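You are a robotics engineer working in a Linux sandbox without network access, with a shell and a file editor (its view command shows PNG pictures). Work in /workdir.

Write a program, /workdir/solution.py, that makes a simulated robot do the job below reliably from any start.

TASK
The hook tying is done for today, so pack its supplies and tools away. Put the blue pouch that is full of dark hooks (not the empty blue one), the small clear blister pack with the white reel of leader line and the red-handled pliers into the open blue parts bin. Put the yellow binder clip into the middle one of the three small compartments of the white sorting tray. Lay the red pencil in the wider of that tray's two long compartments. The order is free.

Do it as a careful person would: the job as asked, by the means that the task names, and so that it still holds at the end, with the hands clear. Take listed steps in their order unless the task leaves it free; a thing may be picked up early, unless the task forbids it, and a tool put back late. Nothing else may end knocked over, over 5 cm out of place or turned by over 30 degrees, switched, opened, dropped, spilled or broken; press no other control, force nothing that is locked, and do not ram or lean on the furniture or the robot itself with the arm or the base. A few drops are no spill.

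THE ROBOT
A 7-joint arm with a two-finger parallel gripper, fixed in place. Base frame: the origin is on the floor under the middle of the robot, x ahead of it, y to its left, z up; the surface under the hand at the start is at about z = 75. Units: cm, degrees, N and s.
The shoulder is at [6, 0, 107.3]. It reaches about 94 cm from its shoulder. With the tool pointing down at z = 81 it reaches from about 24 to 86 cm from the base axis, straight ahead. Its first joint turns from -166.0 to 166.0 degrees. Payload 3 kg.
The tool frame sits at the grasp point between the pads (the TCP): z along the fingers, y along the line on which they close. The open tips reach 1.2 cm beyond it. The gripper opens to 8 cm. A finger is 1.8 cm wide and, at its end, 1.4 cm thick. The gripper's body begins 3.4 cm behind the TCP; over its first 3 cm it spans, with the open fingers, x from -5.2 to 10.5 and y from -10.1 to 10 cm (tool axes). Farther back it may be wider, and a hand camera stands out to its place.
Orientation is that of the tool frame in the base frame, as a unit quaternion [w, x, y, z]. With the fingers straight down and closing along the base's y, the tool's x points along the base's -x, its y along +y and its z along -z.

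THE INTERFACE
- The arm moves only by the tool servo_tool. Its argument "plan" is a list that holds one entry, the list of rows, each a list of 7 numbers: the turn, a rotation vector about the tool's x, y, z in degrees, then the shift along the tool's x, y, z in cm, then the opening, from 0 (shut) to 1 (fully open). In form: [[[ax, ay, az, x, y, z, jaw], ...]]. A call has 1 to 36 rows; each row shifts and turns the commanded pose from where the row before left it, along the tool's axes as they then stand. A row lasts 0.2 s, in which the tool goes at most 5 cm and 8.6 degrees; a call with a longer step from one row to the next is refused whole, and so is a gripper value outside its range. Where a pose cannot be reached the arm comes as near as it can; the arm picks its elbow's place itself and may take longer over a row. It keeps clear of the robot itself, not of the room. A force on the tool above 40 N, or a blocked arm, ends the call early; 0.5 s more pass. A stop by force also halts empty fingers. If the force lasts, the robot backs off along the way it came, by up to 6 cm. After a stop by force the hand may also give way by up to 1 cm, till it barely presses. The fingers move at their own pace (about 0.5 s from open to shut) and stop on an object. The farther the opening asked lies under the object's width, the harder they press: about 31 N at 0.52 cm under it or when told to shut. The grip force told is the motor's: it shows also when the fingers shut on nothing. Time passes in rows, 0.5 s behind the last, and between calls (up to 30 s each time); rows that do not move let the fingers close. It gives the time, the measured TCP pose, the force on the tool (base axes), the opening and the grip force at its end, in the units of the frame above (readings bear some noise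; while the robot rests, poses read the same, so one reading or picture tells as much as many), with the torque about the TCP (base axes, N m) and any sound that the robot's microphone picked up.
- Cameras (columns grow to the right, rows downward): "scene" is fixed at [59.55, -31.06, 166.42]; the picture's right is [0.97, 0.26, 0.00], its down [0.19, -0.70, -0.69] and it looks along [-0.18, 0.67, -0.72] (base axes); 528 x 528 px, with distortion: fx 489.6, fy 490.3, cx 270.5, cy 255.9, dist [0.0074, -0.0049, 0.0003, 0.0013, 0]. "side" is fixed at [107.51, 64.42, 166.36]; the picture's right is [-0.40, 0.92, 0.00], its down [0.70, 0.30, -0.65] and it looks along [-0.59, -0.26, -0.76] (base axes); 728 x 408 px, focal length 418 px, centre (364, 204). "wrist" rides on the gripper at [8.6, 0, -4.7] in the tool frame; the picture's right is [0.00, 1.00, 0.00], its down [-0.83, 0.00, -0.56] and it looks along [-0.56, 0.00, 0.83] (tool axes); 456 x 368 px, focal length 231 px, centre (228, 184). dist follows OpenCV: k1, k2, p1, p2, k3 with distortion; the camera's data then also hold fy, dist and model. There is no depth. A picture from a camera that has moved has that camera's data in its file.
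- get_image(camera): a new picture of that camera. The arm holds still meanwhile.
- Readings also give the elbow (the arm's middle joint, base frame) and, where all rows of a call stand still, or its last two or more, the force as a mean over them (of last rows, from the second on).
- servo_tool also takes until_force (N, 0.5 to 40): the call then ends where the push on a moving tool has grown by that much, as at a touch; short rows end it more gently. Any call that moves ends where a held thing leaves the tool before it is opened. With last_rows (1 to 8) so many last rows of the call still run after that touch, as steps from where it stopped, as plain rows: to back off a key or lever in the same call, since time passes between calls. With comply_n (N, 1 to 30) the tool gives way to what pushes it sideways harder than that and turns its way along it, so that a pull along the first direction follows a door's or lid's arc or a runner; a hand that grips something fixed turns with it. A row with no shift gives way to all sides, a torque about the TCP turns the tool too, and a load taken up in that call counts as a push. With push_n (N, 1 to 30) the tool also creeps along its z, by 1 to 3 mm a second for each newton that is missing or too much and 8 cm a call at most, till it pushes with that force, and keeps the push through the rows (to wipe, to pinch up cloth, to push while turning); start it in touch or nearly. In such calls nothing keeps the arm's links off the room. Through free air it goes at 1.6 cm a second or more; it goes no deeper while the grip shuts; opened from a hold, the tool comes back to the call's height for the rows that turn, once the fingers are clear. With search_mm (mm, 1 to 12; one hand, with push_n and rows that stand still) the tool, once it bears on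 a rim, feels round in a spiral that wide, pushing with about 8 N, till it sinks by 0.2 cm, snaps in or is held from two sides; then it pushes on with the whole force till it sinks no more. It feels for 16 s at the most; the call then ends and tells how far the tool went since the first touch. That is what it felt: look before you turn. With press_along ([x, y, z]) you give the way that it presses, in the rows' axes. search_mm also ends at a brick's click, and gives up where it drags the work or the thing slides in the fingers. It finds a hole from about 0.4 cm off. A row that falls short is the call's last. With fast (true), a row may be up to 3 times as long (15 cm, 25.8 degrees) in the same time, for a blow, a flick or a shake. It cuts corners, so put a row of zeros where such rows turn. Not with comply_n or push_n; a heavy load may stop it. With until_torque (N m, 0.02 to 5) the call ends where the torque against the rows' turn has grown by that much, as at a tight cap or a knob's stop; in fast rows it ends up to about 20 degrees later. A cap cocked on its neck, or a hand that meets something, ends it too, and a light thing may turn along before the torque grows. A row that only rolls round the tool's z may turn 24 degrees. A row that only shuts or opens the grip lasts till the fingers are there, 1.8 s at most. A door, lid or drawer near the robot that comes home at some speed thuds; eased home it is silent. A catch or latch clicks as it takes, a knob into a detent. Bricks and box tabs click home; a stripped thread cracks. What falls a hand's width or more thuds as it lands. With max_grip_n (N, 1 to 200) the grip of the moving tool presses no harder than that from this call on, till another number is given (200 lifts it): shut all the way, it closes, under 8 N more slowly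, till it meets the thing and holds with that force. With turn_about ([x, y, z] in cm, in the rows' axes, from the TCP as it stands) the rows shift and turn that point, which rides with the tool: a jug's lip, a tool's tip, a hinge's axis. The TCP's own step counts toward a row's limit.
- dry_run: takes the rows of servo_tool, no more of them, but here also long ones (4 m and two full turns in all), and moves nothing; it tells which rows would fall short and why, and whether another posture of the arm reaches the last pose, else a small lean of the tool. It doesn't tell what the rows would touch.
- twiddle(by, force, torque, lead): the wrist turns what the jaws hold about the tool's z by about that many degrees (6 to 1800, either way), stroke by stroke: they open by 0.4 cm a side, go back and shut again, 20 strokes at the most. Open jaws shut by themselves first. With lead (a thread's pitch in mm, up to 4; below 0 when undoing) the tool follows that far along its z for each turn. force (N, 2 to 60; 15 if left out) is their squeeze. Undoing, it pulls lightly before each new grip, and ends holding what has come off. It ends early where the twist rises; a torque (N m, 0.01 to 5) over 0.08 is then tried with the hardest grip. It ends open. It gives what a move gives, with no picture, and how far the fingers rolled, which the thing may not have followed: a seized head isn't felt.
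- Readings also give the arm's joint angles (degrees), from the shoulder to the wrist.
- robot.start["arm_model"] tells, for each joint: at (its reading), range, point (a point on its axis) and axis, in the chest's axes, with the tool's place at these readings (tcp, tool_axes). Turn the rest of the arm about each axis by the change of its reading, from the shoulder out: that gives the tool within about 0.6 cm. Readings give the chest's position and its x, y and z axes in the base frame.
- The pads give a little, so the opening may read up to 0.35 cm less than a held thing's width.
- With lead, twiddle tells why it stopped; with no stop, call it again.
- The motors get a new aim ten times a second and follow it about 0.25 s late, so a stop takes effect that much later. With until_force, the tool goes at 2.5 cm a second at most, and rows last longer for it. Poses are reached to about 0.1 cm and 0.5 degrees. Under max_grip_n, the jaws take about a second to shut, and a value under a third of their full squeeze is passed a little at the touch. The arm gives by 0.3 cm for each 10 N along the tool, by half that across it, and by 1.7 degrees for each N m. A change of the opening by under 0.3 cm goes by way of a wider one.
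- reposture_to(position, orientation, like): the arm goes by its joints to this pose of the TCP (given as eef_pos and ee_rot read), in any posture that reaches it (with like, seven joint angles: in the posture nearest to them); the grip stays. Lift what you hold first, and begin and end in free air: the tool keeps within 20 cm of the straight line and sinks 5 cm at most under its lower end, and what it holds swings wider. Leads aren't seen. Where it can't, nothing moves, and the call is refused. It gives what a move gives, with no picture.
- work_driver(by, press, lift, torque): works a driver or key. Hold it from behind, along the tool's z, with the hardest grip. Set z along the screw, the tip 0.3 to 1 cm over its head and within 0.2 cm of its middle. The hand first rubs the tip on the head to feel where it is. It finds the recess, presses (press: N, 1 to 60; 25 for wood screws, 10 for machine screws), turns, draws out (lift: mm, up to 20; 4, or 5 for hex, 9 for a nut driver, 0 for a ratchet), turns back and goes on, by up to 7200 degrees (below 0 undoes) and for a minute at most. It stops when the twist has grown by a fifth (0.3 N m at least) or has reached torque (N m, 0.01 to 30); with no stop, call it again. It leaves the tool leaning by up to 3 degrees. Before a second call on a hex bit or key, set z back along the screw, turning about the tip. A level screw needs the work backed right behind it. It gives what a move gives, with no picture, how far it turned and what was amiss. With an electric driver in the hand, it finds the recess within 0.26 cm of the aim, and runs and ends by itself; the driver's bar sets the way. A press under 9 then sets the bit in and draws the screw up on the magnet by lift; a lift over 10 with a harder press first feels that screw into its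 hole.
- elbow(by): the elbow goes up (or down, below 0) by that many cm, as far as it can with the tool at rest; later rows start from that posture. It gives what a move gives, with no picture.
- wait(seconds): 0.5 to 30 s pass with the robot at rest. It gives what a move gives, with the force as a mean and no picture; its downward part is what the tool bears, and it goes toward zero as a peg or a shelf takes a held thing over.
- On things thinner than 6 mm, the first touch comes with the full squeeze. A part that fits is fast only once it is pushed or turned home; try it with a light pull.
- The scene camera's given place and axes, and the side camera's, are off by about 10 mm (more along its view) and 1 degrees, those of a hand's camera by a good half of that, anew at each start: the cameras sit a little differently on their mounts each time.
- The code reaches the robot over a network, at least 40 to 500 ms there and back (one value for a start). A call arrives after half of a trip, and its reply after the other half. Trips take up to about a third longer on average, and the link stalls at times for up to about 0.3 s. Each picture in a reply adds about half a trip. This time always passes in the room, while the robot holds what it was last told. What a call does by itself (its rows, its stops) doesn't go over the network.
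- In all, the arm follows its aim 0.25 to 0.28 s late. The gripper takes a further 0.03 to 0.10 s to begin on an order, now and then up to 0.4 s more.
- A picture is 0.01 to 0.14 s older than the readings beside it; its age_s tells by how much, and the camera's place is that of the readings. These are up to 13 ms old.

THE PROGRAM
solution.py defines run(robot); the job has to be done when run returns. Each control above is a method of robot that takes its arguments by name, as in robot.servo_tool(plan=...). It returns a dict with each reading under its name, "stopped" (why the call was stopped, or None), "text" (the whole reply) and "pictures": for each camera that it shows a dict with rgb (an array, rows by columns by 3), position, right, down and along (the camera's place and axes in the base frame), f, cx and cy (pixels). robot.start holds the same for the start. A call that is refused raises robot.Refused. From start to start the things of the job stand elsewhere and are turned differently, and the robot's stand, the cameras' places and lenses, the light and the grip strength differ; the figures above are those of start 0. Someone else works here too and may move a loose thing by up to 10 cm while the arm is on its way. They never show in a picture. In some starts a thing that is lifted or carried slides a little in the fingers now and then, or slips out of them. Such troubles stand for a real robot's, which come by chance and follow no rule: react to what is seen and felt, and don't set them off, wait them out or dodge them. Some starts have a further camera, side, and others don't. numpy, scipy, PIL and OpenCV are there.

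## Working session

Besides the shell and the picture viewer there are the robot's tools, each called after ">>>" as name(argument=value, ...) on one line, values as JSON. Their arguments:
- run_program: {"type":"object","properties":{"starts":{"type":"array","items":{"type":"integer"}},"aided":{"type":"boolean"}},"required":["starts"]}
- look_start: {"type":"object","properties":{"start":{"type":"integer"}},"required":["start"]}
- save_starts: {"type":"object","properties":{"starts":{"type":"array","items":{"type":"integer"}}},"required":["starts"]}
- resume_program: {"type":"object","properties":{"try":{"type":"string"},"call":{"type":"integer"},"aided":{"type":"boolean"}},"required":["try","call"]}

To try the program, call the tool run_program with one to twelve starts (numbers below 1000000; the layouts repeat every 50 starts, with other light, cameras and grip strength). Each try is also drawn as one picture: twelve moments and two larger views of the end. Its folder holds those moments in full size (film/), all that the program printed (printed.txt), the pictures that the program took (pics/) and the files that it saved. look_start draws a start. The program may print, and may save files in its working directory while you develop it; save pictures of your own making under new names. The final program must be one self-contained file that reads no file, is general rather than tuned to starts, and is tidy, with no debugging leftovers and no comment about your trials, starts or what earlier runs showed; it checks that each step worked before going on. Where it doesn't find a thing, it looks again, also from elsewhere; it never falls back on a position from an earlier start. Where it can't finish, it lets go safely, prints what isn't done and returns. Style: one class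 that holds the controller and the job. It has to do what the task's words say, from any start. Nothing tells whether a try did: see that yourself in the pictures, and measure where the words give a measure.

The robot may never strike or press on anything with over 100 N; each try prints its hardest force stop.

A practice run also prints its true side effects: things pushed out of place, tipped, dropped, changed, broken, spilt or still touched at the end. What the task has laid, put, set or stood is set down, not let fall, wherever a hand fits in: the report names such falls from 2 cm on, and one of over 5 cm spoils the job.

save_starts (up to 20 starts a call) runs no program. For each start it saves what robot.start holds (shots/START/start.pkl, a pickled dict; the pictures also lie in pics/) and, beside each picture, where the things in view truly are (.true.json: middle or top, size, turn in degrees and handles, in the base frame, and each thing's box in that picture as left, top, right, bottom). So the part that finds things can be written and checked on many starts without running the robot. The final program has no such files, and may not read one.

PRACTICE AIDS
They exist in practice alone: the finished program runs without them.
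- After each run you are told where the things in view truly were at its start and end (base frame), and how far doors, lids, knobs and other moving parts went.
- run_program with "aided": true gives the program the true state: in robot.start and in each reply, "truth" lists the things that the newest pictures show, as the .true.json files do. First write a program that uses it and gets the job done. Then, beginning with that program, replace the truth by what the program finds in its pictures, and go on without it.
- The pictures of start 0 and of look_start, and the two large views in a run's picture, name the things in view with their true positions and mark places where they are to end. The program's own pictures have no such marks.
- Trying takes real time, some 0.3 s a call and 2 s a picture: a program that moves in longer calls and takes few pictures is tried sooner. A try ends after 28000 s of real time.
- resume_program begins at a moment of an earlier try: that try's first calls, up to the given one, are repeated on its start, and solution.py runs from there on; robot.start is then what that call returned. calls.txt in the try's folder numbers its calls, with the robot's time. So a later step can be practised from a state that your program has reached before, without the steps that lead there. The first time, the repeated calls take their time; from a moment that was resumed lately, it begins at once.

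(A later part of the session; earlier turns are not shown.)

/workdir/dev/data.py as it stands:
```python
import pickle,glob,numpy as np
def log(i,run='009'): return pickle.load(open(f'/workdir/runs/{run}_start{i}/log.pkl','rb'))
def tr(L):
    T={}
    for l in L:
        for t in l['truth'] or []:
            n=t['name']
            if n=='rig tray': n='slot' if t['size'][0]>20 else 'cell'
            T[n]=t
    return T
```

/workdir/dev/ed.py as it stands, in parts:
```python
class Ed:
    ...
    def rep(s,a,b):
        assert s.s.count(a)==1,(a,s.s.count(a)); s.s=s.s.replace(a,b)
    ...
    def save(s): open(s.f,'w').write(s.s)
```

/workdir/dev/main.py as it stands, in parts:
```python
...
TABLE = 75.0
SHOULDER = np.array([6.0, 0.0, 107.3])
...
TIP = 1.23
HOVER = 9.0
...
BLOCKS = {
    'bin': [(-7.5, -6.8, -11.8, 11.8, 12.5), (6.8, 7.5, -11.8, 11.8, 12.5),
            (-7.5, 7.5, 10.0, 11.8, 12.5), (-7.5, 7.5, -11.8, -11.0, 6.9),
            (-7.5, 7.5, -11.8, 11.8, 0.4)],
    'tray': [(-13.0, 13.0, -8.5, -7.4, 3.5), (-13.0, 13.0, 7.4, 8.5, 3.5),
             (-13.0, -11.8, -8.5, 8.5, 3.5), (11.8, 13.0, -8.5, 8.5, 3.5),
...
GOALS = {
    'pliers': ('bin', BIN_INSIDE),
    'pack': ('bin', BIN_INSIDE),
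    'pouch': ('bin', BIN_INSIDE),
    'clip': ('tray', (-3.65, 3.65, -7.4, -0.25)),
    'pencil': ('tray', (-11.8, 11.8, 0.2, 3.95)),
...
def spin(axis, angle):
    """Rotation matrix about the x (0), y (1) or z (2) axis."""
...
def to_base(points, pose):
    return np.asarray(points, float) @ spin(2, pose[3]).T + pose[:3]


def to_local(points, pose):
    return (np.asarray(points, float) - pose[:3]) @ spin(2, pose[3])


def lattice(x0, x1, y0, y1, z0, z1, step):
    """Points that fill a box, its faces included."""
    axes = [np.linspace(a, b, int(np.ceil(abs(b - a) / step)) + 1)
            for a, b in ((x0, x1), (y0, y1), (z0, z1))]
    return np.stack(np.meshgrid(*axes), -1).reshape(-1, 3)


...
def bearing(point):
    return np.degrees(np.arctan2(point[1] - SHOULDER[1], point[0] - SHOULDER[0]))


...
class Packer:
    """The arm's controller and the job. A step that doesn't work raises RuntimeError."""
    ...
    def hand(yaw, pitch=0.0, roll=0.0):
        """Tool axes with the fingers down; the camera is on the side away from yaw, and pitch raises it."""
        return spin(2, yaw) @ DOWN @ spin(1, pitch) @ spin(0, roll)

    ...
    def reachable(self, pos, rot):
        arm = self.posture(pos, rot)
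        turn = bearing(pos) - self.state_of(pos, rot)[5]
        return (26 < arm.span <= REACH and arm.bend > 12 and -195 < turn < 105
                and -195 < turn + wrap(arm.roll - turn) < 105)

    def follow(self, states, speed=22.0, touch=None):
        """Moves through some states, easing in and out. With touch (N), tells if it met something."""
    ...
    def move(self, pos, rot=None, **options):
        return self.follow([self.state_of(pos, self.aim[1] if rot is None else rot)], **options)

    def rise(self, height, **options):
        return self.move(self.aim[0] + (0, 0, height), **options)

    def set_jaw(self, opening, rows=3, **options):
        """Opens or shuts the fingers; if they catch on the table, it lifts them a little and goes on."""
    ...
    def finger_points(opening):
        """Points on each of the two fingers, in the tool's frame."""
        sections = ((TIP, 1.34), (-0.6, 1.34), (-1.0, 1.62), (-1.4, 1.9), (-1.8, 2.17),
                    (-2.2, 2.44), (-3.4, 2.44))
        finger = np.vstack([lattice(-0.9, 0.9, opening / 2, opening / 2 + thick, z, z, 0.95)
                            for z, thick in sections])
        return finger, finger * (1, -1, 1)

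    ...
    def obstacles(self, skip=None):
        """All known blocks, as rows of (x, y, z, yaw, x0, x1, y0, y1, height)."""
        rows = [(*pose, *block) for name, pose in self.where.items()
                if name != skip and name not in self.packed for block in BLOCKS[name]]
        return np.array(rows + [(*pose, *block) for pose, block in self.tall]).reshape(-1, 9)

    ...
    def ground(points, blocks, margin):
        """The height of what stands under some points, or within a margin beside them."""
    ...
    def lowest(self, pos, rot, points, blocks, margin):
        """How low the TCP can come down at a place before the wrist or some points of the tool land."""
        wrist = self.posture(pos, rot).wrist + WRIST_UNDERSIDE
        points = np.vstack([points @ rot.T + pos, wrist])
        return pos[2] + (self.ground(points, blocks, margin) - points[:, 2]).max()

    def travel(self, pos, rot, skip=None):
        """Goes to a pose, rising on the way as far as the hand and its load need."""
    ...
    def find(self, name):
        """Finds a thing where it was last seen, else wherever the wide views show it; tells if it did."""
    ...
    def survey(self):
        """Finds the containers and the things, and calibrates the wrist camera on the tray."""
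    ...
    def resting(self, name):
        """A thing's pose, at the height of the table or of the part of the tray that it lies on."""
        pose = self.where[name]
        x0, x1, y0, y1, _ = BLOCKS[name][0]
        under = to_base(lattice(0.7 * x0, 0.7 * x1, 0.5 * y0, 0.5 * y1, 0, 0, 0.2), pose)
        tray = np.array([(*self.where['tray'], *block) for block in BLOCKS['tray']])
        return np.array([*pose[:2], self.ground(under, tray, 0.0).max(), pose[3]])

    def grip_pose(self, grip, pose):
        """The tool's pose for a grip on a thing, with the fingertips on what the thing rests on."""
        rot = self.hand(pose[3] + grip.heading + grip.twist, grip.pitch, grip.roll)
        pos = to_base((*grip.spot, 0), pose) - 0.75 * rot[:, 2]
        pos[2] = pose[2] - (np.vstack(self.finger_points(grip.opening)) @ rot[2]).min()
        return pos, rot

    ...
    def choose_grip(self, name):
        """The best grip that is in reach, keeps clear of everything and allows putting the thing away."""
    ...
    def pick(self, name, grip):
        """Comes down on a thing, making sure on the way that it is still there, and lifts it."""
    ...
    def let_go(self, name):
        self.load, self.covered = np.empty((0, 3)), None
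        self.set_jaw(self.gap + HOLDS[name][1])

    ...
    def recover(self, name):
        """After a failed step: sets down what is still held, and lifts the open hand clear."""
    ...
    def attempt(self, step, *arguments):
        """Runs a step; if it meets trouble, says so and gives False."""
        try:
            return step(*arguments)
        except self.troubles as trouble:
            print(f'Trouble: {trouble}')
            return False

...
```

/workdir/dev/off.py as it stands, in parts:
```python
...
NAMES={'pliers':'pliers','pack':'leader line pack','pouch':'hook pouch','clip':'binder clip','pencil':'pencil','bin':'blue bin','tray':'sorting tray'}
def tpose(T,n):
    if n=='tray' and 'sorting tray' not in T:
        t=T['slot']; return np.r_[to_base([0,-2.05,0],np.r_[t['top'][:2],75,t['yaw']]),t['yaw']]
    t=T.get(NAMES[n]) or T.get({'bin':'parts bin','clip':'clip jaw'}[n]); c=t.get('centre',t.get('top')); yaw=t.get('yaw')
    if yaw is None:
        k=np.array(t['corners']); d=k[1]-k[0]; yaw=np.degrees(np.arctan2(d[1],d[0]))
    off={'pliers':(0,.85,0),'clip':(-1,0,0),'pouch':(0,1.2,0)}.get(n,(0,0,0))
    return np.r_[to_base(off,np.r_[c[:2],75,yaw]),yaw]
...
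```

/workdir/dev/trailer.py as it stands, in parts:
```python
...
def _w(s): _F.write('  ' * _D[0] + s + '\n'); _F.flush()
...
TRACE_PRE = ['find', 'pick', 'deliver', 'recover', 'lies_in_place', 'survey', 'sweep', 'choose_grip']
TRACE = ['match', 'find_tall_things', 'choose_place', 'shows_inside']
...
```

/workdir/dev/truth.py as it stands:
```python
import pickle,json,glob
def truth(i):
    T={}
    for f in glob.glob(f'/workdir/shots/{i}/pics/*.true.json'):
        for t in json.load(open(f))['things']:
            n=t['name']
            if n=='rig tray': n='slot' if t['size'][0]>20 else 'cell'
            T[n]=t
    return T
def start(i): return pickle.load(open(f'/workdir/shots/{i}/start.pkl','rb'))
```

```bash
cd /workdir; sed -n 660,1100p dev/main.py; cat dev/trailer.py; cat dev/build.sh
```

```text
                return False
            if score > SURE[name] and np.hypot(*(pose - guess)[:2]) < 5:
                self.close_view, self.where[name] = view, pose
                return True
            if score > 0.3 and np.hypot(*(pose - guess)[:2]) >= 5:
                guess = pose
            else:
                yaw = self.state_of(*self.aim)[5]
                yaw += 80 if yaw < bearing(guess) + 45 else -80
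        return False

    def find(self, name):
        """Finds a thing where it was last seen, else wherever the wide views show it; tells if it did."""
        def guesses():
            if name in self.where:
                yield self.where[name]
            yield from self.candidates(name, self.overview)
            self.overview = self.sweep()
            yield from self.candidates(name, self.overview)

        tried = []
        for guess in guesses():
            if sum(np.hypot(*(guess - other)[:2]) < 4 for other in tried) < 2:
                tried.append(guess)
                if self.attempt(self.inspect, name, guess):
                    return True
        return False

    def require(self, name):
        if not self.find(name):
            raise RuntimeError(f'the {name} was not found')
        return self.where[name]

    def survey(self):
        """Finds the containers and the things, and calibrates the wrist camera on the tray."""
        self.overview = self.sweep()
        tray = self.require('tray')
        views = [self.close_view] + [view for view, _, _ in self.overview if view.on_wrist]
        views += [self.look_at(tray, 28, 12, bearing(tray) + turn) for turn in (170, -10)]
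        self.where['tray'] = self.fit_container('tray', views, tray, calibrate=True)[1]
        for name in ('bin', *GOALS):
            for pose in self.candidates(name, self.overview)[:1]:
                self.where[name] = pose
        pouch = self.require('pouch')
        outward = spin(2, bearing(pouch))
        views = [self.close_view] + [view for view, _, _ in self.overview if view.on_wrist]
        for offset, tilt, turn in (((4, 15, 0), 25, 180), ((4, -15, 0), 25, 180), ((4, 0, 0), 0, 0)):
            views.append(self.look_at(pouch[:3] + outward @ offset, 42, tilt, bearing(pouch) + turn))
        self.tall = self.find_tall_things(views, pouch)
        self.require('bin')
        return True

    # ------------------------------------------------------------------ choosing grips and places

    def grips(self, name):
        """Ways to take a thing: spot in its frame, the hand's heading to it, and the twist by
        which the closing fingers turn it; the opening to come with; and how much worse the way is."""
        if name == 'pliers':
            swing = np.tan(np.radians(self.swing))
            spots = [((x, 0), heading, cost) for x, cost in ((-1.5, 0), (-0.3, 2), (-2.8, 2), (0.8, 5))
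                     for heading in (0, 180) if x > 0 or (PIVOT - x) * swing < 0.95]
            twists = (0, 15, -15, 30, -30)
        elif name == 'pack':
            spots = [((0, 0), heading, 0 if heading % 180 else 5) for heading in (0, 90, 180, 270)]
            twists = (0, 15, -15)
        elif name == 'pouch':
            spots = [((0, 0), heading, 0) for heading in range(0, 360, 15)]
            twists = (0,)
        elif name == 'clip':
            spots = [((0, 0), heading, 0) for heading in (0, 180)]
            twists = (0, 20, -20)
        else:
            spots = [((x, 0), heading, 1.5 * (6.0 - abs(x)) + 0.5 * (x * (heading - 90) > 0))
                     for x in (-6.0, -4.0, 0, 4.0, 6.0) for heading in (0, 180)]
            twists = (0, 15, -15, 30, -30, 45, -45)
        for (spot, heading, cost), twist in itertools.product(spots, twists):
            opening = {'clip': 4.6, 'pencil': 2.6 + abs(twist) / 25}.get(name, FULL_GAP)
            yield spot, heading, twist, opening, cost + abs(twist) / 5

    def resting(self, name):
        """A thing's pose, at the height of the table or of the part of the tray that it lies on."""
        pose = self.where[name]
        x0, x1, y0, y1, _ = BLOCKS[name][0]
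        under = to_base(lattice(0.7 * x0, 0.7 * x1, 0.5 * y0, 0.5 * y1, 0, 0, 0.2), pose)
        tray = np.array([(*self.where['tray'], *block) for block in BLOCKS['tray']])
        return np.array([*pose[:2], self.ground(under, tray, 0.0).max(), pose[3]])

    def grip_pose(self, grip, pose):
        """The tool's pose for a grip on a thing, with the fingertips on what the thing rests on."""
        rot = self.hand(pose[3] + grip.heading + grip.twist, grip.pitch, grip.roll)
        pos = to_base((*grip.spot, 0), pose) - 0.75 * rot[:, 2]
        pos[2] = pose[2] - (np.vstack(self.finger_points(grip.opening)) @ rot[2]).min()
        return pos, rot

    def load_of(self, name, grip):
        """Points of a thing in the tool's frame, once the fingers have squared it up."""
        if name == 'pouch':
            return lattice(-5.0, 5.0, -3.5, 3.5, 0.0, 6.0, 1.8) @ spin(1, grip.pitch)
        square = SimpleNamespace(**{**vars(grip), 'twist': 0})
        pos, rot = self.grip_pose(square, np.zeros(4))
        points = np.vstack([lattice(x0, x1, y0, y1, z, z, 1.0)
                            for x0, x1, y0, y1, top in BLOCKS[name] for z in (0, top)])
        return (points - pos) @ rot

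    def choose_grip(self, name):
        """The best grip that is in reach, keeps clear of everything and allows putting the thing away."""
        pose, blocks = self.resting(name), self.obstacles(name)
        pitches = {'pencil': (0, 10, 20, 28, 35, -10), 'pouch': (0, 8, 16)}.get(name, (0, 10, 20, -10))
        options = []
        for (spot, heading, twist, opening, cost), pitch, roll in itertools.product(
                self.grips(name), pitches, (0, 6, -6)):
            grip = SimpleNamespace(spot=spot, heading=heading, twist=twist, pitch=pitch, roll=roll,
                                   opening=opening)
            pos, rot = self.grip_pose(grip, pose)
            if self.reachable(pos, rot) and self.reachable(pos + (0, 0, HOVER), rot):
                cost += abs(pitch) / 6 + abs(roll) * (2.0 if name in ('pouch', 'pencil') else 0.5)
                cost += sum(2 + 2 * (old.heading == heading) for old in self.tried[name] if old.spot == spot)
                options.append((cost + max(0.0, 1.5 - self.spare_reach(pos, rot)), grip, pos, rot))
        clear = []
        for cost, grip, pos, rot in sorted(options, key=lambda option: option[0]):
            if len(clear) >= 12 and cost > sorted(c for c, _ in clear)[11]:
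                break
            points = np.vstack([self.body + (0, 0, 0.4), *self.finger_points(grip.opening)])
            for margin, penalty in ((2.0, 0), (1.1, 3), (0.5, 9)):
                if self.lowest(pos, rot, points, blocks, margin) < pos[2] + 0.3:
                    clear.append((cost + penalty, grip))
                    break
        for _, grip in sorted(clear, key=lambda option: option[0])[:12]:
            if self.choose_place(name, grip) is not None:
                return grip
        raise RuntimeError(f'there is no room to grip the {name}')

    def choose_place(self, name, grip):
        """The tool's pose that brings a held thing lowest into its compartment, or None."""
        container, (x0, x1, y0, y1) = GOALS[name]
        home, blocks, load = self.where[container], self.obstacles(name), self.load_of(name, grip)
        width, play = HOLDS[name]
        points = np.vstack([self.body, *self.finger_points(np.mean(width) + play),
                            load if name != 'pouch' else np.empty((0, 3))])
        if container == 'bin':
            shifts = list(itertools.product((0, 1.3, -1.3), (-0.5, -2.5)))
            leans = itertools.product((0, 10, -10, 20, -20), (0, 10, -10))
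        else:
            shifts = [(0, 0)]
            leans = itertools.product((0, 5, -5, 8, -8, 11, -11, 20), {0, -grip.roll})
        best = None
        for heading, (pitch, roll) in itertools.product((0, 90, 180, 270), leans):
            rot = self.hand(home[3] + heading, grip.pitch + pitch, grip.roll + roll)
            spread = load @ rot.T @ spin(2, home[3])
            low, high = spread.min(0), spread.max(0)
            for shift in shifts:
                at = np.array([(x0 + x1) / 2 + shift[0], (y0 + y1) / 2 + shift[1], 8.0]) - (low + high) / 2
                room = min(*(at + low)[:2] - (x0, y0), *(x1, y1) - (at + high)[:2])
                pos = to_base(at, home)
                if room < 0.6 or self.spare_reach(pos, rot) < -2:
                    continue
                pos[2] = self.lowest(pos, rot, points, blocks, 0.4 if container == 'tray' else 0.6) + 0.3
                cost = (pos[2] + spread[:, 2].mean() + (abs(pitch) + abs(roll)) / (40 if name == 'pencil' else 8)
                        + 0.5 * np.hypot(*shift) / 1.3 * (name != 'pack') + max(0.0, 1.8 - room)
                        + 0.004 * abs(self.state_of(pos, rot)[5] - bearing(pos) - 45))
                if (best is None or cost < best[0]) and self.reachable(pos, rot) and \
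                        self.reachable(pos + (0, 0, 10), rot) and pos[2] < TABLE + BLOCKS[container][0][4] + 2:
                    best = (cost, pos, rot)
        return None if best is None else best[1:]

    # ------------------------------------------------------------------ the job

    def confirm(self, name):
        """A picture that shows a thing still lying where it was found."""
        view, pose = self.snap(), self.where[name]
        score, now = self.refine(name, [view], pose)
        if score < 0.6 * SURE[name] or np.hypot(*(now - pose)[:2]) > 2.5 or abs(now[3] - pose[3]) > 15:
            raise RuntimeError(f'the {name} has moved')
        return view

    def pick(self, name, grip):
        """Comes down on a thing, making sure on the way that it is still there, and lifts it."""
        pos, rot = self.grip_pose(grip, self.resting(name))
        self.jaw = grip.opening
        self.travel(pos + (0, 0, HOVER), rot)
        self.where[name] = self.refine(name, [self.close_view, self.confirm(name)], self.where[name])[1]
        pos, rot = self.grip_pose(grip, self.resting(name))
        pos[2] += CLEARANCE[name]
        self.taken_from = (pos, rot)
        self.move(pos + (0, 0, 3.3), rot, speed=10.0)
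        self.confirm(name)
        self.tried[name].append(grip)
        touched = self.move(pos + (0, 0, 0.9), touch=3.0) or self.move(pos, speed=1.0, touch=3.0)
        if self.pos[2] > pos[2] + (3.0 if name == 'pouch' else 1.0):
            raise RuntimeError(f'a finger landed on something beside the {name}')
        if name == 'pouch':
            self.set_jaw(self.jaw, 6, push_n=PRESS, press_along=(-rot[2]).tolist())
            self.aim = (np.array([*self.aim[0][:2], self.pos[2] - 0.02 * PRESS]), rot)
        elif touched:
            self.rise(CLEARANCE[name])
        elif self.pos[2] > pos[2] + 0.06:
            self.rise(pos[2] - self.pos[2], touch=3.0)
        self.set_jaw(0.0, max_grip_n=SQUEEZE.get(name, 200))
        self.check_hold(name)
        self.load = self.load_of(name, grip)
        self.rise(2.0, speed=4.0)
        if name == 'pouch':
            self.rise(6.0, speed=6.0)
            self.covered = self.snap().maps[..., BLUE] > 0.3
        self.check_hold(name)

    def check_hold(self, name):
        least, most = HOLDS[name][0]
        if not least < self.gap < most:
            raise RuntimeError(f'the {name} is not held properly')

    def deliver(self, name, grip):
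        """Carries the held thing to its container, checks that this is still there and sets it down inside."""
        container = GOALS[name][0]
        rim = TABLE + BLOCKS[container][0][4]
        pos, rot = self.choose_place(name, grip)
        load = self.load
        hover = max(rim + 6.0, rim + 2.0 - (load @ rot[2]).min())
        self.travel(np.array([*pos[:2], hover]), rot, skip=name)
        _, seen, found = self.edges(container, self.snap(), self.where[container], 0.5)
        if seen.sum() > 8 and found.sum() < 0.65 * seen.sum():
            raise RuntimeError(f'the {container} has moved')
        self.check_hold(name)
        if self.move(pos, rot, speed=2.5, touch=3.0):
            if self.pos[2] > max(rim - 1.0, pos[2] + 1.0):
                raise RuntimeError(f'the {name} does not go in')
            self.rise(0.2)
        self.let_go(name)
        self.where[name] = np.array([*(pos + rot @ load.mean(0))[:2], TABLE, 0.0])
        self.move(np.array([*pos[:2], hover]), speed=10.0)

    def let_go(self, name):
        self.load, self.covered = np.empty((0, 3)), None
        self.set_jaw(self.gap + HOLDS[name][1])

    def is_home(self, name, pose):
        """Whether a pose puts a thing's main part inside its compartment."""
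        container, (x0, x1, y0, y1) = GOALS[name]
        half = {'pencil': 7.0, 'clip': 0.7}.get(name, 0.0)
        ends = to_local(to_base(lattice(-half, half, 0, 0, 0, 0, 7.0), pose), self.where[container])[:, :2]
        return bool(((ends > (x0 + 0.1, y0 + 0.1)) & (ends < (x1 - 0.1, y1 - 0.1))).all())

    def shows_inside(self, name, view):
        """Whether a view of its container shows a thing in its compartment."""
        container, (x0, x1, y0, y1) = GOALS[name]
        if container == 'tray':
            score, pose = self.match(name, view, self.where[container], 11, TABLE + 0.4)
            return score > 0.35 and self.is_home(name, pose)
        colour, width, area = SIGNS[name]
        u, v = np.meshgrid(np.arange(x0, x1, 0.2), np.arange(y0, y1, 0.2))
        floor = self.sample(view, to_base(np.dstack([u, v, np.full(u.shape, 2.0)]), self.where[container]))
        disc = cv2.getStructuringElement(cv2.MORPH_ELLIPSE, (round(width / 0.2),) * 2)
        return cv2.morphologyEx(floor[..., colour].copy(), cv2.MORPH_OPEN, disc).sum() * 0.2 ** 2 > area

    def lies_in_place(self, name):
        """Looks into the container, if need be from other sides too, for the thing in its compartment."""
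        container, (x0, x1, y0, y1) = GOALS[name]
        self.jaw = FULL_GAP
        yaw = None
        for tilt in (CAMERA_TILT, 26, CAMERA_TILT):
            middle = to_base(((x0 + x1) / 2, (y0 + y1) / 2, 0), self.where[container])
            view = self.look_at(middle, 34 if container == 'bin' else 26, tilt, yaw)
            fitting, pose = self.match(container, view, self.where[container], 12)
            if fitting > 0.6:
                self.where[container] = pose
                if self.shows_inside(name, view):
                    return True
            yaw = self.state_of(*self.aim)[5]
            yaw += 70 if yaw < bearing(middle) + 45 else -70
        return False

    def recover(self, name):
        """After a failed step: sets down what is still held, and lifts the open hand clear."""
        self.overview = []
        if len(self.load) and self.gap > HOLDS[name][0][0]:
            pos, rot = self.taken_from
            self.rise(3.0, speed=5.0)
            self.travel(pos + (0, 0, 5.0), rot, skip=name)
            self.move(pos + (0, 0, 0.2), speed=2.0, touch=3.0)
        elif len(self.load):
            back = self.where[name][:2] - self.pos[:2]
            self.where[name][:2] = self.pos[:2] + back * 8.0 / max(np.hypot(*back), 8.0)
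        if self.jaw == 0:
            self.let_go(name)
        self.rise(6.0, speed=8.0)
        self.jaw = FULL_GAP

    def transfer(self, name):
        grip = self.choose_grip(name)
        self.pick(name, grip)
        self.deliver(name, grip)
        return True

    def pack_away(self, name):
        """Tries till a thing is seen in its compartment; tells if it is."""
        for _ in range(ATTEMPTS):
            if not self.find(name) or self.is_home(name, self.where[name]):
                break
            if not self.attempt(self.transfer, name):
                self.recover(name)
                self.require(GOALS[name][0])
            elif self.lies_in_place(name):
                return True
        return self.lies_in_place(name)

    def attempt(self, step, *arguments):
        """Runs a step; if it meets trouble, says so and gives False."""
        try:
            return step(*arguments)
        except self.troubles as trouble:
            print(f'Trouble: {trouble}')
            return False

    def do_job(self):
        if self.attempt(self.survey) or self.attempt(self.survey):
            for name in [*GOALS] * 2:
                if name not in self.packed and self.attempt(self.pack_away, name):
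                    self.packed.add(name)
        missing = [name for name in GOALS if name not in self.packed]
        print('Not put away: ' + ', '.join(missing) if missing else 'Everything is put away.')


def run(robot):
    Packer(robot).do_job()


# ---- development logging
import pickle as _pk, time as _tm, traceback as _tb
np.set_printoptions(precision=2, suppress=True, linewidth=200)
_F = None; _LOG = []; _D = [0]
def _fmt(v):
    if isinstance(v, SimpleNamespace): return 'V%d' % v.id if hasattr(v, 'id') else str({k: x for k, x in vars(v).items()})
    if isinstance(v, np.ndarray): return 'R' if v.shape == (3, 3) else str(v)
    if isinstance(v, (list, tuple)): return '(' + ','.join(_fmt(x) for x in v) + ')'
    if isinstance(v, (float, np.floating)): return '%.2f' % v
    return str(v)
def _w(s): _F.write('  ' * _D[0] + s + '\n'); _F.flush()
def _wrap(name, pre=False):
    f = getattr(Packer, name)
    def g(self, *a, **k):
        if pre: _w('> %s%s' % (name, _fmt(a)))
        _D[0] += pre
        try: r = f(self, *a, **k)
        except Exception as e:
            _D[0] -= pre; _w('! %s %r' % (name, e)); raise
        _D[0] -= pre
        if not pre or r is not None: _w('%s%s = %s' % (name, '' if pre else _fmt(a), _fmt(r)))
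        return r
    setattr(Packer, name, g)
class _Robot:
    def __init__(s, r): s.r = r; s.start = r.start; s.Refused = r.Refused; s.n = 0
    def __getattr__(s, k):
        def call(**a):
            o = getattr(s.r, k)(**a); s.n += 1
            if k == 'get_image': s.last = o
            elif 'eef_pos' in o:
                snd = [l for l in o['text'].split('\n') if 'sound' in l or 'heard' in l or 'reach' in l]
                _w(('' if k == 'servo_tool' else k + ' ') + '#%d t%.0f p%s g%.2f F%s T%s q%s %s %s' % (s.n, o['time_s'], o['eef_pos'], o['finger_gap'], o['ft_force'], o['torque'], [int(a) for a in o['joint angles']], (o['stopped'] or '')[:60], snd or ''))
            return o
        return call
def run(robot):
    global _F
    _F = open('trace.txt', 'w'); rb = _Robot(robot); snap = Packer.snap
    def snap2(self, camera='wrist'):
        v = snap(self, camera); v.id = len(_LOG); pic = dict(rb.last['pictures'][camera])
        _LOG.append(dict(pic=pic, cam=camera, p=self.pos.copy(), R=self.rot.copy(), gap=self.gap, load=self.load.copy(), mount=self.mount.copy(), truth=rb.last.get('truth'), tag='#%d' % rb.n, where=dict(self.where)))
        return v
    Packer.snap = snap2
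    for n in TRACE_PRE: _wrap(n, True)
    for n in TRACE: _wrap(n)
    t0 = _tm.process_time(); P = Packer(rb)
    try: MAIN(P)
    except Exception: _w(_tb.format_exc()); print(_tb.format_exc()[-600:])
    _w('mount %s cpu %.0f' % (P.mount, _tm.process_time() - t0))
    _pk.dump(_LOG, open('log.pkl', 'wb'))
TRACE_PRE = ['find', 'pick', 'deliver', 'recover', 'lies_in_place', 'survey', 'sweep', 'choose_grip']
TRACE = ['match', 'find_tall_things', 'choose_place', 'shows_inside']
def MAIN(P): P.do_job()
#!/bin/bash
cd /workdir; cat dev/main.py dev/trailer.py $1 > solution.py; python -m py_compile solution.py
```

```bash
cd /workdir; cat dev/off.py dev/t5.py dev/x1.py dev/tr.sh dev/tb.sh dev/ed.py; ls runs | tail -30; cat shots/0/pics/*scene*.true.json | head -c 2500
```

```text
import sys; sys.path.insert(0,'/workdir/dev')
import numpy as np, pickle
from data import *
np.set_printoptions(precision=2,suppress=True,linewidth=170)
exec(open('/workdir/dev/main.py').read())
_P=Packer
def Packer():
    return _P(SimpleNamespace(Refused=KeyError,start=dict(ee_rot=[0,0,1,0],eef_pos=[30,30,110],finger_gap=8,**{'joint angles':[0]*7})))
NAMES={'pliers':'pliers','pack':'leader line pack','pouch':'hook pouch','clip':'binder clip','pencil':'pencil','bin':'blue bin','tray':'sorting tray'}
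def tpose(T,n):
    if n=='tray' and 'sorting tray' not in T:
        t=T['slot']; return np.r_[to_base([0,-2.05,0],np.r_[t['top'][:2],75,t['yaw']]),t['yaw']]
    t=T.get(NAMES[n]) or T.get({'bin':'parts bin','clip':'clip jaw'}[n]); c=t.get('centre',t.get('top')); yaw=t.get('yaw')
    if yaw is None:
        k=np.array(t['corners']); d=k[1]-k[0]; yaw=np.degrees(np.arctan2(d[1],d[0]))
    off={'pliers':(0,.85,0),'clip':(-1,0,0),'pouch':(0,1.2,0)}.get(n,(0,0,0))
    return np.r_[to_base(off,np.r_[c[:2],75,yaw]),yaw]
def mkview(P,l):
    P.pos,P.rot,P.gap=l['p'],l['R'],l['gap']; P.load=l.get('load',np.empty((0,3))); return P.view_of(l['pic'],l['cam']=='wrist')
def err(n,pose,tp):
    per=180 if n in('pencil','pack') else 360
    return np.r_[to_local(pose[:3],tp),(pose[3]-tp[3]+per/2)%per-per/2]
from off import *
from truth import truth
import time
for i in range(int(sys.argv[1]),35,2):
    T=truth(i); P=Packer()
    for n in NAMES:
        try: P.where[n]=tpose(T,n)
        except Exception as e: pass
    if 'bin' not in P.where: print(i,'nobin'); continue
    P.tall=[(np.r_[to_base((-10,-7.4,0),P.where['pouch']),P.where['pouch'][3]],(-3.2,3.2,-3.2,3.2,12.6))]
    out=[]; t0=time.time()
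    for n in GOALS:
        if n not in P.where: continue
        try:
            g=P.choose_grip(n,[]); pos,rot=P.choose_place(n,g); ld=P.load_of(n,g)@rot.T+pos
            out.append('%s s%.0f t%d p%d r%d z%.1f/%.1f'%(n[:3],abs(g.spot[0]) if n!='pouch' else g.heading,g.twist,g.pitch,g.roll,pos[2],ld[:,2].mean()-75.4))
        except RuntimeError as e: out.append('%s ***NONE***'%n)
        P.packed.add(n)
    print(i,' | '.join(out),'%.0fs'%(time.time()-t0),flush=True)
def MAIN(P):
    global PRESS
    P.survey()
    k = int(abs(P.robot.start['eef_pos'][0]) * 100) % 3
    SQUEEZE['pouch'], PRESS = [(6.0, 3.0), (10.0, 4.0), (15.0, 4.0)][k]
    _w('squeeze %s' % SQUEEZE); print(SQUEEZE)
    def true(n):
        t = [t for t in _LOG[-1]['truth'] if t['name'] == n]
        return np.array(t[0]['centre']) if t else None
    def drop(name, full, to, h):
        grip = P.choose_grip(name, []); P.pick(name, grip)
        P.travel(np.array([*to[:2], h]), P.aim[1], skip=name); P.snap()
        P.jaw = 8; P.load = np.empty((0, 3)); P.move(P.aim[0] + (3, -3, 0)); P.rise(5)
        v = P.look_at(np.array([*to[:2], TABLE]), 29); t = true(full); _w('dropped %s V%d %s' % (name, v.id, t))
        P.look_at(np.array([*t[:2], TABLE]), 29, 15, P.state_of(*P.aim)[5] + 80)
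        return t
    P.find('pouch'); home = P.where['pouch'].copy()
    free = max((polar(r, a, TABLE) for r in (48, 54, 60) for a in range(10, 70, 4)), key=lambda p: min(np.hypot(*(p - q[:3])[:2]) - 8 * (n in ('bin', 'tray', 'pouch')) for n, q in P.where.items()))
    t = drop('pouch', 'hook pouch', free, 88)
    _w('board V%d' % P.look_at(home, 26).id)
    P.where['pouch'] = np.array([*t[:2], TABLE, 0])
    for i in range(2):
        try:
            P.find('clip'); drop('clip', 'binder clip', P.where['clip'], 83 + 3 * i)
        except RuntimeError as e: print(e); break
    try:
        P.find('pack'); drop('pack', 'leader line pack', P.where['pack'], 92)
    except RuntimeError as e: print(e)
#!/bin/bash
# tr.sh run from to
sed 's/ T\[[^]]*\]//; s/((V.*38),(V[^=]*=/ =/; s/{.spot.: \(.*\), .heading.: \(.*\), .twist.: \(.*\), .pitch.: \(.*\), .roll.: \(.*\), .opening[^}]*}/<\1 h\2 t\3 p\4 r\5>/; s/stopped in row [0-9]*: the force.*/TOUCH/; s/  */ /g' /workdir/runs/$1/trace.txt | cut -c1-${W:-160} | sed -n "${2:-1},${3:-\$}p"
#!/bin/bash
# troubles in runs: tb.sh glob before after
for d in /workdir/runs/$1; do grep -B${2:-3} -A${3:-0} "passed its limit\|left the tool\|^! \|fell short" $d/trace.txt | grep -v "match\|choose_place\|^--\|left the tool; the commanded pose is now the measured one')" | sed "s/^/${d##*start}: /" | sed 's/ T\[[^]]*\]//; s/{.spot.: \(.*\), .heading.: \(.*\), .twist.: \(.*\), .pitch.: \(.*\), .roll.: \(.*\), .opening[^}]*}/<\1 h\2 t\3 p\4 r\5>/; s/  */ /g; s/ q\[[^]]*\]//' | cut -c1-130; done
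class Ed:
    def __init__(s,f='/workdir/dev/main.py'): s.f=f; s.s=open(f).read()
    def rep(s,a,b):
        assert s.s.count(a)==1,(a,s.s.count(a)); s.s=s.s.replace(a,b)
    def cut(s,a,b,new):
        assert s.s.count(a)==1,(a,s.s.count(a)); i=s.s.index(a); j=s.s.index(b,i); s.s=s.s[:i]+new+s.s[j:]
    def save(s): open(s.f,'w').write(s.s)
009_start9
010_start3
011_start3
011_start4
012_start0
012_start4
013_start1
013_start10
013_start11
013_start2
013_start4
013_start5
013_start6
013_start7
013_start8
013_start9
014_start1
014_start12
014_start2
014_start5
014_start7
014_start9
015_start1
015_start12
015_start13
015_start14
015_start2
015_start5
015_start7
015_start9
{"time_s": 0.0, "things": [{"name": "hook pouch", "centre": [57.5, 60.3, 76.0], "corners": [[58.6, 68.0, 76.1], [50.0, 62.2, 76.1], [56.4, 52.8, 76.1], [64.9, 58.6, 76.1]], "top_z": 76.5, "box": [329, 238, 384, 277]}, {"name": "blue bin", "top": [63.8, 23.5, 75.4], "size": [13.6, 22.1], "yaw": -102.0}, {"name": "leader line pack", "centre": [33.5, 56.2, 76.0], "size": [6.2, 8.8, 1.9], "yaw": 123.0, "tilt": 0, "foot_top_z": [75.0, 76.9], "box": [243, 240, 281, 265]}, {"name": "binder clip", "centre": [48.9, 44.8, 75.4], "size": [4.3, 2.5, 1.9], "yaw": -18.0, "tilt": 15, "foot_top_z": [73.9, 76.8], "box": [302, 290, 320, 303]}, {"name": "rig tray", "top": [13.8, 64.0, 75.4], "size": [7.1, 6.6], "yaw": 119.0}, {"name": "pliers", "centre": [41.5, 37.8, 75.8], "size": [17.3, 4.0, 1.6], "yaw": -79.0, "tilt": 1, "foot_top_z": [74.8, 76.7], "handles": [[41.4, 41.9, 75.7]], "box": [266, 283, 280, 343]}, {"name": "pencil", "centre": [81.4, 34.5, 75.4], "size": [17.2, 0.8, 0.8], "yaw": 126.0, "tilt": 0, "foot_top_z": [75.0, 75.8], "box": [426, 332, 476, 399]}, {"name": "rig tray", "top": [8.6, 61.2, 75.4], "size":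 [23.2, 3.2], "yaw": 119.0}, {"name": "sorting tray", "centre": [10.4, 62.2, 76.7], "size": [26.0, 17.0, 3.5], "yaw": 119.0, "tilt": 0, "foot_top_z": [75.0, 78.5], "box": [153, 181, 225, 256]}]}
```

View /workdir/start0/pics/000_scene.png

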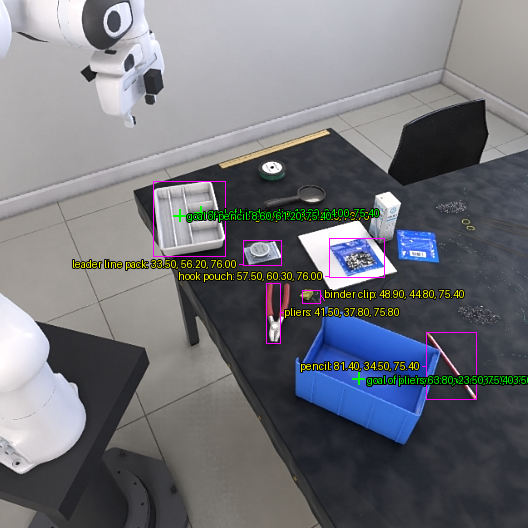

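```bash
cd /workdir; cat > dev/t7.py <<'E'
from off import *
from truth import truth
# layout statistics: how close the carry lines pass to the bin
for i in range(35):
    T=truth(i); W={}
    for n in NAMES:
        try: W[n]=tpose(T,n)
        except Exception as e: pass
    out=[]
    for n in ('clip','pencil'):
        if n not in W or 'bin' not in W: continue
        g=GOALS[n][1]; goal=to_base(((g[0]+g[1])/2,(g[2]+g[3])/2,0),W['tray'])
        line=np.linspace(W[n][:3],goal,60); q=np.abs(to_local(line,W['bin'])[:,:2])-(7.5,11.8)
        d=np.linalg.norm(np.maximum(q,0),axis=1).min()
        out.append('%s len %.0f bin %.0f'%(n,np.linalg.norm(goal-W[n][:3]),d))
    print(i,out)
E
cd dev; python t7.py
```

```text
0 ['clip len 39 bin 13', 'pencil len 78 bin 7']
1 ['clip len 9 bin 61', 'pencil len 50 bin 11']
2 ['clip len 36 bin 23', 'pencil len 77 bin 9']
3 ['clip len 27 bin 30', 'pencil len 63 bin 18']
4 ['clip len 39 bin 41', 'pencil len 53 bin 22']
5 ['clip len 23 bin 51', 'pencil len 64 bin 32']
6 ['clip len 39 bin 34', 'pencil len 61 bin 16']
7 ['clip len 31 bin 28', 'pencil len 76 bin 16']
8 ['clip len 24 bin 50', 'pencil len 65 bin 27']
9 ['clip len 45 bin 21', 'pencil len 58 bin 14']
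10 ['clip len 26 bin 55', 'pencil len 66 bin 28']
11 ['clip len 29 bin 37', 'pencil len 56 bin 22']
12 []
13 ['clip len 38 bin 37', 'pencil len 64 bin 26']
14 ['clip len 40 bin 32', 'pencil len 56 bin 12']
15 ['clip len 40 bin 15', 'pencil len 76 bin 14']
16 ['clip len 39 bin 25', 'pencil len 55 bin 17']
17 ['pencil len 70 bin 5']
18 ['clip len 22 bin 54', 'pencil len 58 bin 31']
19 ['clip len 32 bin 31', 'pencil len 50 bin 13']
20 []
21 ['clip len 23 bin 54', 'pencil len 65 bin 8']
22 []
23 ['clip len 52 bin 22', 'pencil len 69 bin 21']
24 ['clip len 33 bin 40', 'pencil len 75 bin 5']
25 []
26 ['clip len 37 bin 25', 'pencil len 59 bin 8']
27 []
28 ['clip len 50 bin 23', 'pencil len 75 bin 8']
29 ['clip len 36 bin 49', 'pencil len 77 bin 16']
30 ['clip len 33 bin 37', 'pencil len 83 bin 2']
31 []
32 ['clip len 25 bin 50', 'pencil len 68 bin 24']
33 ['clip len 13 bin 49', 'pencil len 65 bin 15']
34 ['clip len 33 bin 36', 'pencil len 63 bin 18']
```

```bash
cd /workdir; cp dev/main.py dev/main_v2.py; cat > dev/e9.py <<'E'
from ed import Ed
e=Ed()
e.rep('ATTEMPTS = 4','ATTEMPTS = 6')
e.rep('''    def follow(self, states, speed=22.0, touch=None):
        """Moves through some states, easing in and out. With touch (N), tells if it met something."""''',
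'''    def follow(self, states, speed=22.0, **options):
        """Moves through some states, easing in and out. With until_force, tells if it met something."""''')
e.rep("plan=[rows], **({'until_force': touch} if touch else {}))","plan=[rows], **options)")
e.s=e.s.replace('touch=3.0','until_force=TOUCH')
e.rep('PRESS = 4.0\n','''# The forces (N) that count as a touch, and with which the fingertips press on a thing.
TOUCH = 3.0
PRESS = 4.0
# Spots on top of each thing by which it can be dragged.
DRAG_SPOTS = {'pliers': [(2.5, 0), (0, 1.5), (0, -1.5), (-3, 1.9), (-3, -1.9), (5, 0)],
              'pack': [(x, y) for x in (-2, 0, 2) for y in (-2.8, 0, 2.8)],
              'pouch': [(x, y) for x in (-3, 0, 3) for y in (-3, 0, 3)],
              'clip': [(0.3, y) for y in (-0.8, 0, 0.8)],
              'pencil': [(x, y) for x in (-6, -3, 0, 3, 6) for y in (-0.5, 0, 0.5)]}
''')
e.rep('''        """The best grip that is in reach, keeps clear of everything and allows putting the thing away."""''',
'''        """The best grip that is in reach, keeps clear and allows putting the thing away, or None."""''')
e.rep("""        raise RuntimeError(f'there is no room to grip the {name}')
""","""        return None

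    def choose_drag(self, name):
        \"\"\"The tool's pose with the shut fingertips on a thing, and the shift that gives it most room.\"\"\"
        pose, blocks = self.resting(name), self.obstacles(name)
        x0, x1, y0, y1, height = BLOCKS[name][0]
        outline = to_base(lattice(x0, x1, y0, y1, 0, 0, 0.4), pose)

        def crowding(shift):
            way = [self.ground(outline + part * shift, blocks, margin) - pose[2]
                   for part, margin in [(0.3, 0), (0.6, 0)] + [(1, margin) for margin in np.arange(0, 8, 0.5)]]
            far = max(0.0, np.hypot(*(pose[:3] + shift - SHOULDER)[:2]) - 75)
            return np.maximum(way, 0).mean(1) @ np.r_[20, 20, 20, np.ones(15)] + far

        shift = min((spin(2, angle)[:, 0] * length for angle in range(0, 360, 20) for length in (1, 2, 4.5)),
                    key=crowding)
        points = np.vstack([self.body, *self.finger_points(0.0)])
        options = []
        for spot, yaw, pitch in itertools.product(DRAG_SPOTS[name], range(0, 360, 20), (0, -15, -25, 20, 40)):
            rot = self.hand(yaw, pitch)
            pos = to_base((*spot, 0.7 * height), pose) - TIP * rot[:, 2]
            pos[2] += 0.9 * abs(rot[2, 0])
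            options.append((np.hypot(*spot) + abs(pitch) / 10, pos, rot))
        for _, pos, rot in sorted(options, key=lambda option: option[0]):
            if all(self.reachable(at, rot) and self.lowest(at, rot, points, blocks, 0.3) < at[2] + 0.1
                   for at in (pos, pos + shift, pos + (0, 0, HOVER))):
                return pos, rot, shift
        raise RuntimeError(f'there is no room to get at the {name}')
""")
e.rep('''    def check_hold(self, name):''','''    def drag_free(self, name):
        """Presses lightly on a thing that leaves no room for a grip, and draws it a little way out."""
        pos, rot, shift = self.choose_drag(name)
        self.jaw = 0.0
        self.travel(pos + (0, 0, HOVER), rot)
        self.move(pos + (0, 0, 2.5), speed=10.0)
        if not self.move(pos - (0, 0, 1.0), speed=1.5, until_force=TOUCH):
            raise RuntimeError(f'the fingers missed the {name}')
        down = (-rot[2]).tolist()
        self.set_jaw(0.0, 4, push_n=PRESS, press_along=down)
        self.aim = (self.pos, rot)
        self.move(self.pos + shift, speed=2.0, push_n=PRESS, press_along=down)
        self.rise(2.0, speed=4.0)
        self.where[name][:2] += shift[:2] / 2

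    def check_hold(self, name):''')
e.rep('''        grip = self.choose_grip(name)
        self.pick(name, grip)
''','''        grip = self.choose_grip(name)
        if grip is None:
            self.drag_free(name)
            return False
        self.pick(name, grip)
''')
e.save()
E
cd dev; python e9.py; cat > t8.py <<'E'
from off import *
from truth import truth
import time
rng=np.random.default_rng(int(sys.argv[1]))
stat={}
for it in range(int(sys.argv[2])):
    i=rng.choice([0,1,2,3,4,5,6,7,8,9,10,11,13,14,15,16]); T=truth(i); P=Packer()
    for n in ('bin','tray'): P.where[n]=tpose(T,n)
    n=rng.choice(['pliers','pack','clip','pencil']); c=GOALS[n][0]; src=tpose(T,n)
    x0,x1,y0,y1,h=BLOCKS[n][0]
    if n=='pliers': x1=8.6
    # slide from the source toward the container till the gap is g
    yaw=rng.uniform(0,360); g=rng.uniform(0.1,4); d=src[:3]-P.where[c][:3]; d=spin(2,rng.uniform(-25,25))@d/np.linalg.norm(d)
    blocks=P.obstacles()
    for r in np.arange(5,40,0.1):
        pose=np.r_[P.where[c][:3]+d*r,yaw]
        if P.ground(to_base(lattice(x0,x1,y0,y1,0,0,.4),pose),blocks,g).max()<75.1: break
    P.where[n]=pose; t0=time.time(); res=''
    for k in range(4):
        if P.choose_grip(n) is not None: res+='G'; break
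        try: pos,rot,shift=P.choose_drag(n)
        except RuntimeError: res+='X'; break
        res+='d'; P.where[n][:3]+=shift
    stat.setdefault(n,[]).append((round(g,1),res))
for n in stat: print(n,sorted(stat[n]))
E
export OMP_NUM_THREADS=1 OPENBLAS_NUM_THREADS=1; time (python t8.py 0 60 > o1.txt & python t8.py 1 60 > o2.txt; wait); cat o1.txt o2.txt | tr -d "'()"
```

```text
clip [0.3, G, 0.5, dG, 0.9, dG, 1.6, G, 2.4, G, 2.8, G, 2.9, G, 3.1, G, 3.3, G, 3.4, G, 3.7, G, 3.8, G, 3.9, G, 3.9, G, 4.0, G]
pencil [0.4, dG, 0.7, G, 1.2, G, 1.2, dG, 1.3, G, 1.4, G, 1.4, G, 2.0, G, 2.2, G, 2.5, G, 2.9, G, 3.4, G, 3.5, G, 3.7, G, 3.8, G]
pliers [0.4, G, 1.2, G, 2.0, dG, 2.1, G, 2.4, G, 2.5, G, 2.7, G, 3.2, G, 3.6, G, 3.7, G, 3.9, G, 3.9, G]
pack [0.1, dG, 0.3, dG, 0.5, G, 0.8, dG, 0.9, G, 1.0, G, 1.0, G, 1.8, G, 2.0, G, 2.0, G, 2.6, G, 2.7, G, 2.9, G, 3.2, G, 3.5, G, 3.6, G, 3.7, G, 3.9, G]
clip [0.7, G, 0.9, G, 1.3, G, 1.6, G, 1.6, dG, 2.2, G, 2.4, G, 2.5, G, 2.8, G, 2.9, G, 3.0, G, 3.1, G, 3.2, G, 3.3, G, 3.5, G, 3.8, G, 3.9, G]
pack [0.2, G, 0.5, dG, 0.6, dG, 0.6, dG, 1.1, G, 1.3, G, 1.3, G, 2.5, G, 2.6, G, 2.7, G, 2.8, G, 2.8, G, 3.3, G, 3.8, G]
pliers [0.7, G, 0.8, G, 0.8, dG, 0.9, G, 0.9, dG, 1.0, G, 1.2, G, 1.6, G, 1.9, G, 2.1, G, 2.7, G, 2.8, G, 3.1, G, 3.9, G, 4.0, G]
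pencil [0.4, G, 0.7, G, 0.9, G, 1.1, G, 2.0, G, 2.1, G, 2.2, G, 2.2, G, 2.4, G, 2.4, G, 3.2, G, 3.2, G, 3.3, G, 3.5, G]
real	0m57.354s
user	1m46.584s
sys	0m0.204s
```

```bash
cd /workdir; cat > dev/x2.py <<'E'
TRACE_PRE += ['drag_free']; TRACE += ['choose_drag']
def MAIN(P):
    P.survey()
    for name in ('pliers', 'pack', 'clip', 'pencil'):
        try:
            P.find(name); src = P.where[name].copy(); grip = P.choose_grip(name); P.pick(name, grip)
            c = GOALS[name][0]; home = P.where[c]; half = (7.5, 11.8) if c == 'bin' else (13, 8.5)
            w = BLOCKS[name][0][3] if name != 'pack' else 3.1
            best = None
            sides = [((1, 0), 0), ((-1, 0), 0)] if c == 'bin' else [((0, 1), 1), ((0, -1), 1)]
            for (n, ax) in sides:
                nb = spin(2, home[3]) @ (*n, 0)
                at = home[:3] + nb * (half[ax] + w + 4.0); at[2] = TABLE
                d = np.hypot(*(at - (45, 45, 0))[:2]) if bearing(home) > -30 and bearing(P.where['tray']) > 40 else np.hypot(*(at - src[:3])[:2])
                if best is None or d < best[0]: best = (d, at, nb)
            _, at, nb = best
            done = False
            for turn in (0, 180):
                yaw = np.degrees(np.arctan2(nb[1], nb[0])) + (0 if name == 'pack' else 90) + turn
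                g = SimpleNamespace(**{**vars(grip), 'twist': 0}); pose = np.array([*at, yaw])
                pos, rot = P.grip_pose(g, pose)
                pts = np.vstack([P.body, *P.finger_points(P.gap + 1)])
                for extra in range(0, 8):
                    if P.reachable(pos + nb * extra, rot) and P.lowest(pos + nb * extra, rot, pts, P.obstacles(name), 0.5) < pos[2] + 0.5: done = True; break
                if done: pos = pos + nb * extra; pose[:3] += nb * extra; break
            P.travel(pos + (0, 0, 12), rot, skip=name); P.move(pos + (0, 0, 3), speed=8.0); P.move(pos + (0, 0, 0.4), speed=2.0, until_force=3.0); P.let_go(name); P.rise(9.0); P.jaw = 8
            P.where[name] = pose
            orig = Packer.choose_drag
            for k in range(3):
                P.find(name)
                gap = (P.where[name][:3] - home[:3]) @ nb - half[ax] - w
                _w('GAP %s %.2f' % (name, gap)); print(name, 'gap %.1f' % gap)
                if gap < 1.0: break
                def cd(self, n):
                    keep = self.where[n].copy(); s = -nb * min(4.5, gap - 0.4)
                    self.where[n][:3] += s
                    try: pos, rot, _ = orig(self, n)
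                    finally: self.where[n] = keep
                    return pos - s, rot, s
                Packer.choose_drag = cd
                try: P.drag_free(name)
                finally: Packer.choose_drag = orig
                P.recover(name)
        except RuntimeError as e: print(name, e); P.recover(name)
        print(name, P.attempt(P.pack_away, name)); P.packed.add(name)
E
dev/build.sh dev/x2.py
```

```text
(no output)
```

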